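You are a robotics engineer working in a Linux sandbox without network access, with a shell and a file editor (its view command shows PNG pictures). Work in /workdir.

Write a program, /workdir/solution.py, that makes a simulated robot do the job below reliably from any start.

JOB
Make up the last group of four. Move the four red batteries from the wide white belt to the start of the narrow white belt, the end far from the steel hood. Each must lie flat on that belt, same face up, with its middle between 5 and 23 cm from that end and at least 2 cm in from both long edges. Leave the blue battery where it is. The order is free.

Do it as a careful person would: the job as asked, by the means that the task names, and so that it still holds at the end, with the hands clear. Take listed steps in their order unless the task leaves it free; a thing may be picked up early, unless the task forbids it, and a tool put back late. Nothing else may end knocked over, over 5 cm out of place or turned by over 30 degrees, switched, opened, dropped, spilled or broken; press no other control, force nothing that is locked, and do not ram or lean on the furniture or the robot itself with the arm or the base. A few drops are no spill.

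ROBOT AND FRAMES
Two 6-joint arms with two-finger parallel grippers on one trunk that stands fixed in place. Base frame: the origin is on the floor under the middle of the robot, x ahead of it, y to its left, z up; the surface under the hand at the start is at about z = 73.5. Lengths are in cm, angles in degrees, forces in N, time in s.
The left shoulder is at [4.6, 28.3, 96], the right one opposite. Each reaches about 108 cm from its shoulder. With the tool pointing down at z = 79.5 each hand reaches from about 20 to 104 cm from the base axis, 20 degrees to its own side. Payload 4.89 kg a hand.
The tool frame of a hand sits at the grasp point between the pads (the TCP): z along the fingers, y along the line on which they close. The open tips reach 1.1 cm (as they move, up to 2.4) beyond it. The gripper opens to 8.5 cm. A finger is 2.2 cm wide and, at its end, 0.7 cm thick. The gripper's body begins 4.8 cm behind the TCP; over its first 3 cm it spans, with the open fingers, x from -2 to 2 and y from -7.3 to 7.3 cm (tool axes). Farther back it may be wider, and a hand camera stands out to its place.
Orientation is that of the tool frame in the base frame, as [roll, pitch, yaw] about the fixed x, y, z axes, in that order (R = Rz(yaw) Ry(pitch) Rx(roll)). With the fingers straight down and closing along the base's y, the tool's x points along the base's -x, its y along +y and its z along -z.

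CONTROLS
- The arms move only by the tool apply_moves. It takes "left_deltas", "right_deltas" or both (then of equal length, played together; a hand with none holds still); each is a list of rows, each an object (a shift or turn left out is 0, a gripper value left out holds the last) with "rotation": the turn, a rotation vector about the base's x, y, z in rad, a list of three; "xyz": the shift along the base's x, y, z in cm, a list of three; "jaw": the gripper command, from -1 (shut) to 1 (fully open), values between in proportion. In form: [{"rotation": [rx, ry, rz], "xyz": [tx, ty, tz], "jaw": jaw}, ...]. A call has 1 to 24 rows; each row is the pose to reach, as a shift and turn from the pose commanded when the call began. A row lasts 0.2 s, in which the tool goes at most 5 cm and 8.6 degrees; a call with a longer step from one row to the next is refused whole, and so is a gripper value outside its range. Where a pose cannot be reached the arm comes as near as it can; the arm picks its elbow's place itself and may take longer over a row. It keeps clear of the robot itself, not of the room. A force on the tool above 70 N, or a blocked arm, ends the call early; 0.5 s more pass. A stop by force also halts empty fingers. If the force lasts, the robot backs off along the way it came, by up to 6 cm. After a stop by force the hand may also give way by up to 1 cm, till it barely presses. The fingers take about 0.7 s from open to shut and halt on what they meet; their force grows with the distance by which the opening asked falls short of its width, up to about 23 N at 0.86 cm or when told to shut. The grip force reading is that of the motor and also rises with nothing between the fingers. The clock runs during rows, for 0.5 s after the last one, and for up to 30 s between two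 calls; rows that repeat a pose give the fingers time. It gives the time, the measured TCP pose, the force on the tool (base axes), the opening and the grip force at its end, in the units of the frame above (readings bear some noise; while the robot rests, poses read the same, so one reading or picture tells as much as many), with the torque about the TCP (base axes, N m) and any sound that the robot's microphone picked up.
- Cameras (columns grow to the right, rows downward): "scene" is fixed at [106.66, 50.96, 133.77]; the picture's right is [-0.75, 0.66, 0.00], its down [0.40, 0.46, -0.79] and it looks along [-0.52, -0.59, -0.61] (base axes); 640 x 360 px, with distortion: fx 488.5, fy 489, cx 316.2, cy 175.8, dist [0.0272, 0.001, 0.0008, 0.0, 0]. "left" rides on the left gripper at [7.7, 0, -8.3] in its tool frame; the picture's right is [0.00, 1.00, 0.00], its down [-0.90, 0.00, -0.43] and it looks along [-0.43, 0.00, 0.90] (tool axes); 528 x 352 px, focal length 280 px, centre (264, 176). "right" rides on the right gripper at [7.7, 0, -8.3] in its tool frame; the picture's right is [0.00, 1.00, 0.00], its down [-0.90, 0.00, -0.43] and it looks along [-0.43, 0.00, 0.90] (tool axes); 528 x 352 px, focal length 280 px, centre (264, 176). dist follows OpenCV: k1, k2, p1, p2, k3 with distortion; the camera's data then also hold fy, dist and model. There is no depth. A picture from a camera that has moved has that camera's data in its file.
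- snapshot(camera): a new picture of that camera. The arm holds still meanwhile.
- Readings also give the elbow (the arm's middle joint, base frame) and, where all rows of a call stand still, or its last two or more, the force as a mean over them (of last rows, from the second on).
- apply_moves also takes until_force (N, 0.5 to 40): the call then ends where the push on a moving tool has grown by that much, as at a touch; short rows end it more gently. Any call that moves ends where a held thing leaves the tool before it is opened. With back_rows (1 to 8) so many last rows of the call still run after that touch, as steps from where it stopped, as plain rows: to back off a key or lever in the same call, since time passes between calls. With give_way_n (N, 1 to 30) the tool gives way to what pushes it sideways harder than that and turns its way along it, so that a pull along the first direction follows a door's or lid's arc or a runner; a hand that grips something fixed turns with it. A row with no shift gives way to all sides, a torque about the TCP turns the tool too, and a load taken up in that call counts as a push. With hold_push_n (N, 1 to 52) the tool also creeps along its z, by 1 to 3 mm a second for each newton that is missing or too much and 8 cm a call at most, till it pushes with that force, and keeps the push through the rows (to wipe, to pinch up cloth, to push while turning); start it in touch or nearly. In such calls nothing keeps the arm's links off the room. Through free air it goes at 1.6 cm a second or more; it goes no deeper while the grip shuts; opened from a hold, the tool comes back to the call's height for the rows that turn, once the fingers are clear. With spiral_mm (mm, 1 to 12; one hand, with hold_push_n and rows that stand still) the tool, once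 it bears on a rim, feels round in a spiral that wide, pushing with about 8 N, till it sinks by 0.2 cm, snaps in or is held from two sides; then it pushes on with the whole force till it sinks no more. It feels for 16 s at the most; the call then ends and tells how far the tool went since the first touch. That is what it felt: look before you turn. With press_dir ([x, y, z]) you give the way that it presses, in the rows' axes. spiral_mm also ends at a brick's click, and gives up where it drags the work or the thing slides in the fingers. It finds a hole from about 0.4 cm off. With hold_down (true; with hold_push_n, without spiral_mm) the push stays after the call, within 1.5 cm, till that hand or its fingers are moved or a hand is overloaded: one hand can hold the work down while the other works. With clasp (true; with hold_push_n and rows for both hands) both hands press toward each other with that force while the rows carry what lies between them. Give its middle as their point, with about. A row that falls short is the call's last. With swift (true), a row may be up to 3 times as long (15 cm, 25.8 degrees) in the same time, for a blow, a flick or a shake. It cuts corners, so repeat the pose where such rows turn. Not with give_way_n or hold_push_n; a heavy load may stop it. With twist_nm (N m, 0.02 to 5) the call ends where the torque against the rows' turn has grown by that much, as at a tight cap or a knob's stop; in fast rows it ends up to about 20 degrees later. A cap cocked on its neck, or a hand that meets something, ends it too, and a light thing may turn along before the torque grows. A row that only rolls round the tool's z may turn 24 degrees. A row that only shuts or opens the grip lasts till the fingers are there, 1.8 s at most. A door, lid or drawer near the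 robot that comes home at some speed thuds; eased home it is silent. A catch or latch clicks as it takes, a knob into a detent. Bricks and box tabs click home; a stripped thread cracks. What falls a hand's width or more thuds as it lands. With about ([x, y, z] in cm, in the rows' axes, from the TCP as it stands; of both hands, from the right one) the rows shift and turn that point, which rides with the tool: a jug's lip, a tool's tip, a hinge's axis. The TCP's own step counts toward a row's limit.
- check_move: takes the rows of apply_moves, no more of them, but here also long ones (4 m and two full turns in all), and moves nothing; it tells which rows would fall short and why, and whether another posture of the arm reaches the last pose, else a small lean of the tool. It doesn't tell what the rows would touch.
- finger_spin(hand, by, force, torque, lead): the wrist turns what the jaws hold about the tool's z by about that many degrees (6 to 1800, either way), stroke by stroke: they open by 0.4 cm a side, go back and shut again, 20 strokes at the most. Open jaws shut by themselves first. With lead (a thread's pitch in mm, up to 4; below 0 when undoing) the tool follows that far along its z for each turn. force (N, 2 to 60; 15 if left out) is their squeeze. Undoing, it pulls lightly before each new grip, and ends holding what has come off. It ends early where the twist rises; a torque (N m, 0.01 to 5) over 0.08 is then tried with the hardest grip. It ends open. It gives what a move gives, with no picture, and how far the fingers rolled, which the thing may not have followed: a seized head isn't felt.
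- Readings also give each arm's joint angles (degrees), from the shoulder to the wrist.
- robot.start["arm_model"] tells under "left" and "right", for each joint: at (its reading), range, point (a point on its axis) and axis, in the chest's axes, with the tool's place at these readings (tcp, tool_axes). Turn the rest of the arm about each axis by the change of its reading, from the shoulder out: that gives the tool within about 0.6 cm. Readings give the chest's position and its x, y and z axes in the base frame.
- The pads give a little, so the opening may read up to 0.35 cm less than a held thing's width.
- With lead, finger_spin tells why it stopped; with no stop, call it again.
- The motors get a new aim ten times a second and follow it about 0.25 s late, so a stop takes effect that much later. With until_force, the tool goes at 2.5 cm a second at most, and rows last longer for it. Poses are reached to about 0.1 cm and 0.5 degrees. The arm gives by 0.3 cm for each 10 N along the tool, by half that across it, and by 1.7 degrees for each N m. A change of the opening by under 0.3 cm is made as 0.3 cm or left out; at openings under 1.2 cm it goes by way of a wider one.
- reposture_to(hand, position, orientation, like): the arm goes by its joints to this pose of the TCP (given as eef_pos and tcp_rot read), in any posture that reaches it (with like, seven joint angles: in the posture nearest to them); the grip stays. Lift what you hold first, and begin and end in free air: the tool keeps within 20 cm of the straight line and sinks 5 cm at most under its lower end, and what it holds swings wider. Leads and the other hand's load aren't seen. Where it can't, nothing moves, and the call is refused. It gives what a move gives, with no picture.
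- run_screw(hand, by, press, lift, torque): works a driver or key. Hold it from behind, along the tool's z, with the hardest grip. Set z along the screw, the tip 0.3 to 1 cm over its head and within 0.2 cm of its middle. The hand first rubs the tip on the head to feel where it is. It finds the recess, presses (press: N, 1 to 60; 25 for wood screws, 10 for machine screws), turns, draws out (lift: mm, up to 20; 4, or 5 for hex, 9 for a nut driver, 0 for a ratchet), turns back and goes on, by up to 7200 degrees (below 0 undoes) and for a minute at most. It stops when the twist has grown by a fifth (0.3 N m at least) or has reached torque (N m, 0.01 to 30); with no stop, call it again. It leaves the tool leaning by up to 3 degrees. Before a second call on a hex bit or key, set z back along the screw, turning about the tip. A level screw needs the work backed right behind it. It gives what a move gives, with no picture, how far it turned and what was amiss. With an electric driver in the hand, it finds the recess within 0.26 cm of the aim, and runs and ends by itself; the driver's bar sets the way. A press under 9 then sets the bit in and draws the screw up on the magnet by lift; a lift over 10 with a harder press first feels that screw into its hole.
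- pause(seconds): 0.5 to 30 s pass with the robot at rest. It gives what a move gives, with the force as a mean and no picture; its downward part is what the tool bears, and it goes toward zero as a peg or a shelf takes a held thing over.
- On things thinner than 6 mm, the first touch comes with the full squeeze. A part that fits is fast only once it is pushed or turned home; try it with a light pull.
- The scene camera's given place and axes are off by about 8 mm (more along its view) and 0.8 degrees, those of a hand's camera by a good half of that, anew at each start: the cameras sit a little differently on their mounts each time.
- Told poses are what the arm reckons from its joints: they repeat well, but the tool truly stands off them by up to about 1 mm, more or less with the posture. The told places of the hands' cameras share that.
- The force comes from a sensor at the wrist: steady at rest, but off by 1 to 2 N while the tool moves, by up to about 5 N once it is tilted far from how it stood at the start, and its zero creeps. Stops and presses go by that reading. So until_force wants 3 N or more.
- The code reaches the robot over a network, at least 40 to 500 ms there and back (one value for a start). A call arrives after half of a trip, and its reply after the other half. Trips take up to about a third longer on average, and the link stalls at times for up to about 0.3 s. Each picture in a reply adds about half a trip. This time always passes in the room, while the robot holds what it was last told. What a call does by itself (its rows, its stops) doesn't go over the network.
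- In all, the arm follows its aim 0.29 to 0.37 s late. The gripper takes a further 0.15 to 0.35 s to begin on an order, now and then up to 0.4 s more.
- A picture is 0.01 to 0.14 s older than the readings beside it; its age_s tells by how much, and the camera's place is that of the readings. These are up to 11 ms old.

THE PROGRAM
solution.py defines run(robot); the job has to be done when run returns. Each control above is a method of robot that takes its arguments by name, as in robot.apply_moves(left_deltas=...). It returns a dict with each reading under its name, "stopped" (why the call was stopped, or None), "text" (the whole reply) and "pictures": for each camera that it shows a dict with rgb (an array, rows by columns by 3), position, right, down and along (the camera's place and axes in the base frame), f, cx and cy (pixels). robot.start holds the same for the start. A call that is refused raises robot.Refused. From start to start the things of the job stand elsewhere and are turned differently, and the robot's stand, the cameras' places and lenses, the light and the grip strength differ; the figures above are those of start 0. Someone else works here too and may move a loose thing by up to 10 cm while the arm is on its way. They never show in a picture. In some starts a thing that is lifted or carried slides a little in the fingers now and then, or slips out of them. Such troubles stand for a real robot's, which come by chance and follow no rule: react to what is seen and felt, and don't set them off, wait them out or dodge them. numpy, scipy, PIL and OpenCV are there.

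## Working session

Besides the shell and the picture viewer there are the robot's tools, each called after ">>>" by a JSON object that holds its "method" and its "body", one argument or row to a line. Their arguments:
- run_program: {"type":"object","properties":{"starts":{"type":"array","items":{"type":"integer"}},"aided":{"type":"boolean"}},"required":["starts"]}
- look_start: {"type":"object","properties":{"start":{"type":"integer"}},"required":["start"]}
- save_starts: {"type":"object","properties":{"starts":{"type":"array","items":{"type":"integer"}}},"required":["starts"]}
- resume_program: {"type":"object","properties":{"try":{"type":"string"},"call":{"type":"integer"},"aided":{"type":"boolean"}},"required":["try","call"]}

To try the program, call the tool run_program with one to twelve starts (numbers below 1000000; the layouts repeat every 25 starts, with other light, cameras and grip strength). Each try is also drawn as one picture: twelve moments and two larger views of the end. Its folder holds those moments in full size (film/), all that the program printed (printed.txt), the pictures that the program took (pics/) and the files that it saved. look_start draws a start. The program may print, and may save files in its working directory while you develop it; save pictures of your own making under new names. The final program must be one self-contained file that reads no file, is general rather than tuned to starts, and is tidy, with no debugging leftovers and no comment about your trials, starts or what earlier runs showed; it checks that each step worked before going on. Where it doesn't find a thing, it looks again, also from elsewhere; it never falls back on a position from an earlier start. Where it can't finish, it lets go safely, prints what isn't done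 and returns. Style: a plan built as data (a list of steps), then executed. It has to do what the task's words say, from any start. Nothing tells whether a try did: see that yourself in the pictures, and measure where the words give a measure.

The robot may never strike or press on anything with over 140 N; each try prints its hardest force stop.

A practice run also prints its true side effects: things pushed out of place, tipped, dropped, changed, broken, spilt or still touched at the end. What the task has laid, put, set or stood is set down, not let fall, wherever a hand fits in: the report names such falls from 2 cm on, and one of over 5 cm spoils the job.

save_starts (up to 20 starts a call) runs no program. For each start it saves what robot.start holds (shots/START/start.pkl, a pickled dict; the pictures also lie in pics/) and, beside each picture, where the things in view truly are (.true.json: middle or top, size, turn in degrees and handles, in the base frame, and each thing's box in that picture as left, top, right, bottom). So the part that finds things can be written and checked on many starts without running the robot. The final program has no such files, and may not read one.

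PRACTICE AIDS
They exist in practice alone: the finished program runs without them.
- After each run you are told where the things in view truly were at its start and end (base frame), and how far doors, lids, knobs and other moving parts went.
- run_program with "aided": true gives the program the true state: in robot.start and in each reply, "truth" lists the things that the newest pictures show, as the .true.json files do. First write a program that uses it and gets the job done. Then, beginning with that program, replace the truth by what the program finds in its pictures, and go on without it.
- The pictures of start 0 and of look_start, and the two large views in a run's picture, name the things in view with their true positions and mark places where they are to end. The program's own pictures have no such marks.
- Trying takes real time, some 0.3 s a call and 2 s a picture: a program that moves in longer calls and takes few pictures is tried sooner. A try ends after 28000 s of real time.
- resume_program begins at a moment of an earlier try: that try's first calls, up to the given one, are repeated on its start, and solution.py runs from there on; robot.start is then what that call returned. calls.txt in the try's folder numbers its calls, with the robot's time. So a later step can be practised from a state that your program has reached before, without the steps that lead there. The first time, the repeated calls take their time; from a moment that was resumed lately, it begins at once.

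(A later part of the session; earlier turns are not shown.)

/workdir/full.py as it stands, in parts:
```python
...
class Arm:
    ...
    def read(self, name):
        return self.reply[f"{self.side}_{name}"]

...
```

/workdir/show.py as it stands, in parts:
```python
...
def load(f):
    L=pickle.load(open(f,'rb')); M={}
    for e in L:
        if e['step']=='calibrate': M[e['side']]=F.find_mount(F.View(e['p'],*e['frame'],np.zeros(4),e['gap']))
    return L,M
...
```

View /workdir/tmp/g.png

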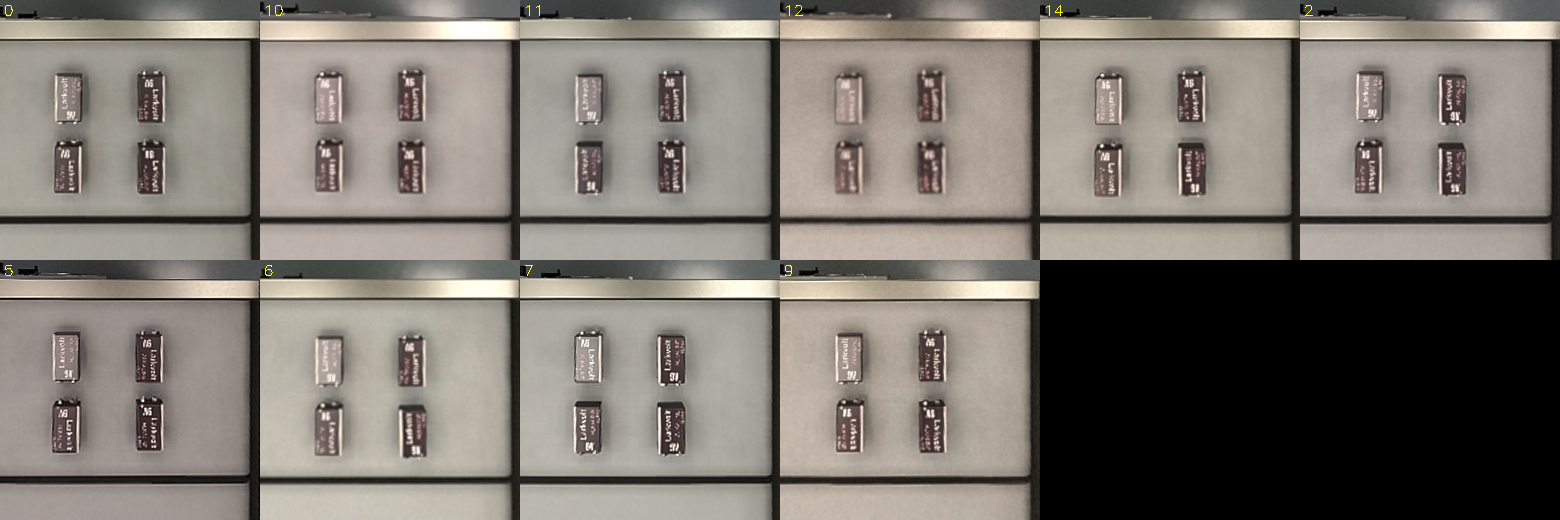

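>>> {"method": "run_program", "body": {
  "starts": [116,117,118,119,120,121,122,123,124,103,104,115]
}}

```text
start 116: the program ran to its end; ended at 124 s after 69 calls; force stops 0; side effects: none; picture: runs/007_start116/film.png
truly, at the start (base frame, cm): block battery middle [97.4, 21.9, 74.4], turned -11.0 degrees; outfeed belt start top [60.9, 25.0, 73.5], turned -90.0 degrees; block battery middle [72.5, 10.3, 74.4], turned 45.0 degrees; block battery middle [86.4, -9.4, 74.4], turned 52.0 degrees; block battery middle [87.4, 8.4, 74.4], turned -93.0 degrees
truly, at the end (base frame, cm): block battery middle [64.2, 28.7, 74.4], turned -90.0 degrees; outfeed belt start top [60.9, 25.0, 73.5], turned -90.0 degrees; block battery middle [57.8, 28.8, 74.4], turned 90.0 degrees; block battery middle [57.8, 20.9, 74.4], turned 90.0 degrees; block battery middle [64.2, 20.8, 74.4], turned -90.0 degrees
Setback in aim: the battery is no longer where it was seen
Done: the four red batteries lie at the start of the narrow belt.

start 117: the program ran to its end; ended at 167 s after 93 calls; force stops 0; side effects: none; picture: runs/007_start117/film.png
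truly, at the start (base frame, cm): block battery middle [86.9, 25.2, 74.4], turned -61.0 degrees; outfeed belt start top [65.9, 25.0, 73.5], turned -90.0 degrees; block battery middle [88.1, 6.1, 74.4], turned 163.0 degrees; block battery middle [97.4, 26.0, 74.4], turned 143.0 degrees; block battery middle [82.8, -18.8, 74.4], turned -149.0 degrees; lithium battery middle [96.1, 6.3, 74.4], turned -90.0 degrees
truly, at the end (base frame, cm): block battery middle [62.2, 28.9, 74.4], turned -90.0 degrees; outfeed belt start top [65.9, 25.0, 73.5], turned -90.0 degrees; block battery middle [69.3, 20.8, 74.4], turned 90.0 degrees; block battery middle [69.2, 28.8, 74.4], turned 90.0 degrees; block battery middle [62.2, 20.9, 74.4], turned -90.0 degrees
truly, parts that move: infeed mode selector turns from -35 (shut) to 35 (open) degrees: -35 at the start, -35 to -35 on the way, -35 at the end; infeed start button slides from 0 (shut) to 3 (open) mm: -0 at the start, -0 to -0 on the way, -0 at the end
Setback in set_down: the battery slipped out of the fingers
Setback in carry: stopped in row 1 (left hand): the held thing left the tool; the commanded pose is now the measured one
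Done: the four red batteries lie at the start of the narrow belt.

start 118: the program ran to its end; ended at 139 s after 67 calls; force stops 0; side effects: none; picture: runs/007_start118/film.png
truly, at the start (base frame, cm): block battery middle [81.2, 10.5, 74.4], turned 93.0 degrees; outfeed belt start top [60.9, 20.0, 73.5], turned -90.0 degrees; block battery middle [82.1, 18.6, 74.4], turned 106.0 degrees; block battery middle [95.9, -24.3, 74.4], turned 57.0 degrees; block battery middle [75.4, -22.5, 74.4], turned 130.0 degrees; lithium battery middle [91.1, -10.5, 74.4], turned -90.0 degrees
truly, at the end (base frame, cm): block battery middle [57.7, 24.1, 74.4], turned 90.0 degrees; outfeed belt start top [60.9, 20.0, 73.5], turned -90.0 degrees; block battery middle [64.5, 24.1, 74.4], turned 90.0 degrees; block battery middle [57.9, 16.0, 74.4], turned 90.0 degrees; block battery middle [64.6, 16.1, 74.4], turned 90.0 degrees
Done: the four red batteries lie at the start of the narrow belt.

start 119: the program ran to its end; ended at 127 s after 68 calls; force stops 0; side effects: none; picture: runs/007_start119/film.png
truly, at the start (base frame, cm): block battery middle [79.8, 18.5, 74.4], turned -152.0 degrees; outfeed belt start top [65.9, 20.0, 73.5], turned -90.0 degrees; block battery middle [90.5, 5.9, 74.4], turned -33.0 degrees; block battery middle [87.3, -23.8, 74.4], turned -55.0 degrees; block battery middle [91.5, -33.6, 74.4], turned 164.0 degrees; lithium battery middle [96.1, -8.6, 74.4], turned -90.0 degrees
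truly, at the end (base frame, cm): block battery middle [68.9, 24.0, 74.4], turned -90.0 degrees; outfeed belt start top [65.9, 20.0, 73.5], turned -90.0 degrees; block battery middle [62.3, 24.1, 74.4], turned -90.0 degrees; block battery middle [69.1, 16.1, 74.4], turned -90.0 degrees; block battery middle [62.6, 16.2, 74.4], turned 90.0 degrees
Done: the four red batteries lie at the start of the narrow belt.

start 120: the program ran to its end; ended at 111 s after 66 calls; force stops 0; side effects: none; picture: runs/007_start120/film.png
truly, at the start (base frame, cm): block battery middle [83.6, 2.2, 74.4], turned 123.0 degrees; outfeed belt start top [60.9, 20.0, 73.5], turned -90.0 degrees; block battery middle [90.1, 21.5, 74.4], turned -171.0 degrees; block battery middle [82.2, -9.9, 74.4], turned 15.0 degrees; block battery middle [75.5, -0.2, 74.4], turned -46.0 degrees; lithium battery middle [91.1, 0.3, 74.4], turned -90.0 degrees
truly, at the end (base frame, cm): block battery middle [57.8, 23.8, 74.4], turned 90.0 degrees; outfeed belt start top [60.9, 20.0, 73.5], turned -90.0 degrees; block battery middle [64.2, 23.7, 74.4], turned -91.0 degrees; block battery middle [57.7, 15.8, 74.4], turned 90.0 degrees; block battery middle [64.2, 15.7, 74.4], turned -91.0 degrees
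Done: the four red batteries lie at the start of the narrow belt.

start 121: the program ran to its end; ended at 137 s after 67 calls; force stops 0; side effects: none; picture: runs/007_start121/film.png
truly, at the start (base frame, cm): block battery middle [74.0, -10.8, 74.4], turned 5.0 degrees; outfeed belt start top [60.9, 15.0, 73.5], turned -90.0 degrees; block battery middle [96.0, 9.6, 74.4], turned 49.0 degrees; block battery middle [92.5, -32.5, 74.4], turned -87.0 degrees; block battery middle [88.5, -11.3, 74.4], turned 56.0 degrees; lithium battery middle [87.3, -19.0, 74.4], turned -90.0 degrees
truly, at the end (base frame, cm): block battery middle [57.3, 18.7, 74.4], turned 89.0 degrees; outfeed belt start top [60.9, 15.0, 73.5], turned -90.0 degrees; block battery middle [64.2, 18.8, 74.4], turned 90.0 degrees; block battery middle [57.1, 10.7, 74.4], turned -90.0 degrees; block battery middle [64.2, 10.7, 74.4], turned 90.0 degrees
truly, parts that move: infeed mode selector turns from -35 (shut) to 35 (open) degrees: -35 at the start, -35 to -35 on the way, -35 at the end; infeed start button slides from 0 (shut) to 3 (open) mm: -0 at the start, -0 to -0 on the way, -0 at the end
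Done: the four red batteries lie at the start of the narrow belt.

start 122: the program ran to its end; ended at 134 s after 68 calls; force stops 0; side effects: none; picture: runs/007_start122/film.png
truly, at the start (base frame, cm): block battery middle [91.4, 5.9, 74.4], turned -165.0 degrees; outfeed belt start top [65.9, 15.0, 73.5], turned -90.0 degrees; block battery middle [81.5, -2.4, 74.4], turned 141.0 degrees; block battery middle [95.0, -45.3, 74.4], turned 109.0 degrees; block battery middle [78.3, -24.9, 74.4], turned -103.0 degrees
truly, at the end (base frame, cm): block battery middle [68.9, 18.9, 74.4], turned -90.0 degrees; outfeed belt start top [65.9, 15.0, 73.5], turned -90.0 degrees; block battery middle [62.4, 18.9, 74.4], turned 90.0 degrees; block battery middle [62.4, 11.0, 74.4], turned 91.0 degrees; block battery middle [68.9, 11.0, 74.4], turned -90.0 degrees
Done: the four red batteries lie at the start of the narrow belt.

start 123: the program ran to its end; ended at 135 s after 70 calls; force stops 0; side effects: none; picture: runs/007_start123/film.png
truly, at the start (base frame, cm): block battery middle [86.6, -4.5, 74.4], turned -88.0 degrees; outfeed belt start top [70.9, 25.0, 73.5], turned -90.0 degrees; block battery middle [87.8, 20.5, 74.4], turned -7.0 degrees; block battery middle [96.6, 14.8, 74.4], turned 132.0 degrees; block battery middle [95.3, -32.9, 74.4], turned -61.0 degrees; lithium battery middle [92.0, -9.0, 74.4], turned -90.0 degrees
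truly, at the end (base frame, cm): block battery middle [74.2, 21.0, 74.4], turned -90.0 degrees; outfeed belt start top [70.9, 25.0, 73.5], turned -90.0 degrees; block battery middle [74.1, 29.0, 74.4], turned -90.0 degrees; block battery middle [68.0, 29.0, 74.4], turned 90.0 degrees; block battery middle [67.4, 21.0, 74.4], turned -90.0 degrees
truly, parts that move: infeed mode selector turns from -35 (shut) to 35 (open) degrees: -35 at the start, -35 to -35 on the way, -35 at the end
Done: the four red batteries lie at the start of the narrow belt.

start 124: the program ran to its end; ended at 132 s after 69 calls; force stops 0; side effects: none; picture: runs/007_start124/film.png
truly, at the start (base frame, cm): block battery middle [81.3, 4.9, 74.4], turned 59.0 degrees; outfeed belt start top [65.9, 20.0, 73.5], turned -90.0 degrees; block battery middle [96.9, 7.3, 74.4], turned 109.0 degrees; block battery middle [81.9, -6.9, 74.4], turned -79.0 degrees; block battery middle [92.1, -33.5, 74.4], turned 16.0 degrees
truly, at the end (base frame, cm): block battery middle [62.6, 24.0, 74.4], turned 90.0 degrees; outfeed belt start top [65.9, 20.0, 73.5], turned -90.0 degrees; block battery middle [69.6, 23.9, 74.4], turned 90.0 degrees; block battery middle [69.1, 15.9, 74.4], turned -90.0 degrees; block battery middle [62.3, 15.9, 74.4], turned 90.0 degrees
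truly, parts that move: infeed mode selector turns from -35 (shut) to 35 (open) degrees: -35 at the start, -35 to -35 on the way, -35 at the end
Done: the four red batteries lie at the start of the narrow belt.

start 103: the program ran to its end; ended at 165 s after 84 calls; force stops 0; side effects: none; picture: runs/007_start103/film.png
truly, at the start (base frame, cm): block battery middle [103.7, 20.9, 74.4], turned 88.0 degrees; outfeed belt start top [70.9, 20.0, 73.5], turned -90.0 degrees; block battery middle [92.6, 21.9, 74.4], turned 83.0 degrees; block battery middle [82.4, 19.4, 74.4], turned 99.0 degrees; block battery middle [105.5, -19.5, 74.4], turned -46.0 degrees
truly, at the end (base frame, cm): block battery middle [67.2, 23.9, 74.4], turned -89.0 degrees; outfeed belt start top [70.9, 20.0, 73.5], turned -90.0 degrees; block battery middle [74.5, 23.9, 74.4], turned 90.0 degrees; block battery middle [74.5, 16.0, 74.4], turned 90.0 degrees; block battery middle [67.0, 15.9, 74.4], turned -90.0 degrees
Setback in aim: the battery is no longer where it was seen
Setback in aim: the battery is no longer where it was seen
Setback in aim: the battery is no longer where it was seen
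Done: the four red batteries lie at the start of the narrow belt.

start 104: the program ran to its end; ended at 142 s after 67 calls; force stops 0; side effects: none; picture: runs/007_start104/film.png
truly, at the start (base frame, cm): block battery middle [103.0, 14.5, 74.4], turned 32.0 degrees; outfeed belt start top [65.9, 20.0, 73.5], turned -90.0 degrees; block battery middle [94.0, 1.0, 74.4], turned -122.0 degrees; block battery middle [97.5, 7.3, 74.4], turned -106.0 degrees; block battery middle [88.7, -26.7, 74.4], turned 24.0 degrees; lithium battery middle [99.6, -14.0, 74.4], turned -90.0 degrees
truly, at the end (base frame, cm): block battery middle [69.5, 24.0, 74.4], turned -90.0 degrees; outfeed belt start top [65.9, 20.0, 73.5], turned -90.0 degrees; block battery middle [69.4, 15.9, 74.4], turned -90.0 degrees; block battery middle [62.6, 24.0, 74.4], turned -90.0 degrees; block battery middle [63.0, 15.9, 74.4], turned 90.0 degrees
truly, parts that move: infeed mode selector turns from -35 (shut) to 35 (open) degrees: -35 at the start, -35 to -35 on the way, -35 at the end
Done: the four red batteries lie at the start of the narrow belt.

start 115: the program ran to its end; ended at 300 s after 133 calls; force stops 0; side effects: none; picture: runs/007_start115/film.png
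truly, at the start (base frame, cm): block battery middle [98.5, 10.5, 74.4], turned 116.0 degrees; outfeed belt start top [65.9, 20.0, 73.5], turned -90.0 degrees; block battery middle [102.7, -16.6, 74.4], turned -127.0 degrees; block battery middle [89.4, -26.8, 74.4], turned 14.0 degrees; block battery middle [98.6, -44.6, 74.4], turned 8.0 degrees; lithium battery middle [96.1, -26.4, 74.4], turned -90.0 degrees
truly, at the end (base frame, cm): block battery middle [69.6, 24.1, 74.4], turned 91.0 degrees; outfeed belt start top [65.9, 20.0, 73.5], turned -90.0 degrees; block battery middle [62.8, 24.1, 74.4], turned 90.0 degrees; block battery middle [69.6, 16.1, 74.4], turned 90.0 degrees; block battery middle [62.9, 16.0, 74.4], turned 90.0 degrees
truly, parts that move: infeed mode selector turns from -35 (shut) to 35 (open) degrees: -35 at the start, -35 to -35 on the way, -35 at the end
Setback in carry: stopped in row 14 (right hand): the held thing left the tool; the commanded pose is now the measured one
Setback in carry: stopped in row 8 (right hand): the held thing left the tool; the commanded pose is now the measured one
Setback in carry: stopped in row 7 (left hand): the held thing left the tool; the commanded pose is now the measured one
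Setback in carry: stopped in row 6 (left hand): the held thing left the tool; the commanded pose is now the measured one
Done: the four red batteries lie at the start of the narrow belt.
```

```bash
cd /workdir; python3 audit.py 'runs/007*'
```

```text
103 first-seen err [0.6, 0.5, 0.5, 0.2] touch dz [0.0, 0.0, 0.1, 0.0] gaps [2.59, 2.59, 2.64, 2.59] pics 23 setbacks 3
104 first-seen err [0.3, 0.3, 0.5, 0.4] touch dz [0.2, 0.1, 0.1, 0.4] gaps [2.6, 2.6, 2.64, 2.6] pics 14 setbacks 0
115 first-seen err [0.2, 0.4, 0.2, 0.2] touch dz [0.3, 0.0, 0.4, 0.4, 0.0] gaps [2.6, 2.65, 2.6, 4.83, 2.65, 2.65, 2.65, 2.65] pics 28 setbacks 4
116 first-seen err [0.1, 0.2, 0.1, 0.3] touch dz [0.0, 0.0, 0.0, -0.1] gaps [2.64, 2.6, 2.6, 4.84] pics 16 setbacks 1
117 first-seen err [0.2, 0.4, 0.5, 0.4] touch dz [1.3, 1.4, 0.0, 0.0, 0.0, -0.2] gaps [2.6, 2.64, 2.64, 2.64, 2.6, 2.6] pics 18 setbacks 2
118 first-seen err [0.3, 0.2, 0.6, 0.3] touch dz [0.0, 0.0, 0.0, 0.0] gaps [2.65, 2.6, 2.6, 2.65] pics 14 setbacks 0
119 first-seen err [0.1, 0.2, 0.2, 0.4] touch dz [0.0, 0.0, 0.0, 0.0] gaps [2.6, 2.65, 2.65, 2.6] pics 14 setbacks 0
120 first-seen err [0.3, 0.5, 0.0, 0.1] touch dz [-0.1, -0.1, 0.0, 0.1] gaps [2.62, 2.62, 2.62, 2.62] pics 14 setbacks 0
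121 first-seen err [0.6, 0.8, 0.5, 0.9] touch dz [0.0, 0.0, 0.0, 0.0] gaps [2.59, 2.59, 2.59, 2.59] pics 14 setbacks 0
122 first-seen err [0.6, 0.6, 0.7, 0.2] touch dz [0.1, 0.0, 0.0, 0.0] gaps [2.63, 2.59, 2.63, 2.59] pics 14 setbacks 0
123 first-seen err [0.1, 0.2, 0.2, 0.4] touch dz [0.0, 0.0, 0.0, 0.0] gaps [2.64, 2.59, 2.64, 2.59] pics 15 setbacks 0
124 first-seen err [0.6, 0.8, 0.2, 0.6] touch dz [0.0, 0.1, 0.0, 0.0] gaps [2.59, 2.64, 2.59, 2.64] pics 15 setbacks 0
```

```bash
cd /workdir; for s in 116 103; do grep -B3 -A2 SETBACK runs/007_start$s/trace.txt | cut -c1-150; done; grep -m1 -B5 -A5 SETBACK runs/007_start117/trace.txt | cut -c1-150
cat > t.py <<'E'
import pickle,numpy as np,cv2,re,full as F
T=[]
for s in (116,103):
    tr=open(f'runs/007_start{s}/trace.txt').read().split('\n'); L=pickle.load(open(f'runs/007_start{s}/log.pkl','rb'))
    for i,l in enumerate(tr):
        if l=='SETBACK': T.append(L[int(tr[i-1].split()[1])]['p']['rgb'])
cv2.imwrite('tmp/g.png',np.vstack([np.hstack(T[:2]),np.hstack(T[2:])])[...,::-1])
E
python3 t.py
```

```text
  pic 6 seen [(57.6, 20.9, 2, 'R')] known 5
aim left n10 [89.9, 3.5, 83.3, 3.1, -9.8] gap 8.52 0.1 F[-0.7, 0.0, -0.5] sp 3.4 t49.0  
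  pic 7 seen [(87.5, 8.3, -5, 'R'), (91.2, 3.6, -1, 'B')] known 5
SETBACK
  pic 8 seen [(87.5, 8.3, -5, 'R'), (91.2, 3.6, -1, 'B')] known 5
aim left n2 [87.5, 8.4, 83.1, -5.1, -0.1] gap 8.52 0.0 F[-0.1, -0.1, -0.3] sp 3.8 t51.5  
  pic 8 seen [(74.1, 16.1, 1, 'R')] known 5
aim left n7 [99.6, 20.9, 82.8, 0.2, -24.9] gap 8.52 0.1 F[-0.2, 0.9, 0.4] sp 5.7 t91.2  
  pic 9 seen [] known 4
SETBACK
  pic 10 seen [] known 4
survey left n10 [77.8, 6.0, 111.4, -0.0, -8.4] gap 8.52 0.1 F[0.7, 1.9, -0.4] sp 5.5 t95.0  
  pic 11 seen [(74.2, 16.1, 3, 'R'), (92.1, 21.9, -4, 'R'), (100.9, 3.9, -1, 'B'), (103.1, 21.0, 0, 'R')] known 5
aim left n10 [99.5, 21.0, 83.0, -0.0, -24.7] gap 8.52 0.1 F[0.2, 1.6, 0.0] sp 5.7 t98.5  
  pic 12 seen [] known 4
SETBACK
  pic 13 seen [] known 4
survey left n10 [77.8, 5.9, 111.4, -0.1, -8.2] gap 8.52 0.0 F[1.1, 1.7, -0.8] sp 5.3 t102.3  
  pic 14 seen [(74.1, 16.0, 3, 'R'), (92.1, 21.8, -4, 'R'), (100.8, 3.9, 5, 'B'), (103.1, 21.0, 0, 'R')] known 5
aim left n10 [99.5, 21.0, 82.8, -0.2, -24.9] gap 8.52 0.2 F[-0.7, 1.1, -1.1] sp 5.8 t106.0  
  pic 15 seen [] known 4
SETBACK
  pic 16 seen [] known 4
survey left n10 [77.7, 5.9, 111.5, -0.1, -8.0] gap 8.52 0.0 F[0.4, 0.6, -0.2] sp 5.3 t109.8  
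take right n1 [82.7, -18.9, 76.2, -58.9, -0.4] gap 2.6 29.6 F[0.1, 0.2, 0.9] sp 12.7 t33.8  
carry right n3 [82.6, -18.9, 79.0, -58.9, -0.4] gap 2.6 29.6 F[0.2, -0.3, -0.4] sp 12.5 t35.2  
carry right n18 [62.2, 20.9, 78.9, -0.1, 0.3] gap 2.6 29.4 F[-0.3, -0.3, -0.7] sp 8.0 t39.6  
set_down right n7 [62.3, 20.9, 77.5, -0.1, 0.1] gap 0.0 20.2 F[-0.7, -0.2, 3.8] sp 8.1 t41.4 stopped in row 5 (right hand): the force on the tool chan
set_down right n4 [62.3, 20.9, 77.6, -0.1, 0.1] gap 0.0 20.4 F[-0.1, -0.2, 1.7] sp 8.1 t42.6 stopped in row 2 (right hand): the force on the tool chan
SETBACK
let_go right n1 [62.3, 20.9, 77.6, -0.1, 0.1] gap 1.2 0.4 F[-0.6, 0.4, 1.3] sp 8.1 t44.5  
let_go right n6 [62.3, 20.8, 84.5, -0.1, 0.1] gap 1.2 0.1 F[0.1, -0.2, -0.1] sp 7.3 t46.5  
let_go right n1 [62.3, 20.9, 84.6, -0.1, 0.3] gap 8.48 0.0 F[0.4, -0.4, -0.1] sp 7.2 t48.2  
  pic 6 seen [(62.2, 20.9, -1, 'R')] known 5
aim right n24 [46.0, -63.1, 101.5, 0.0, -0.2] gap 8.48 0.1 F[-0.1, 0.3, 0.5] sp 37.3 t55.0  
```

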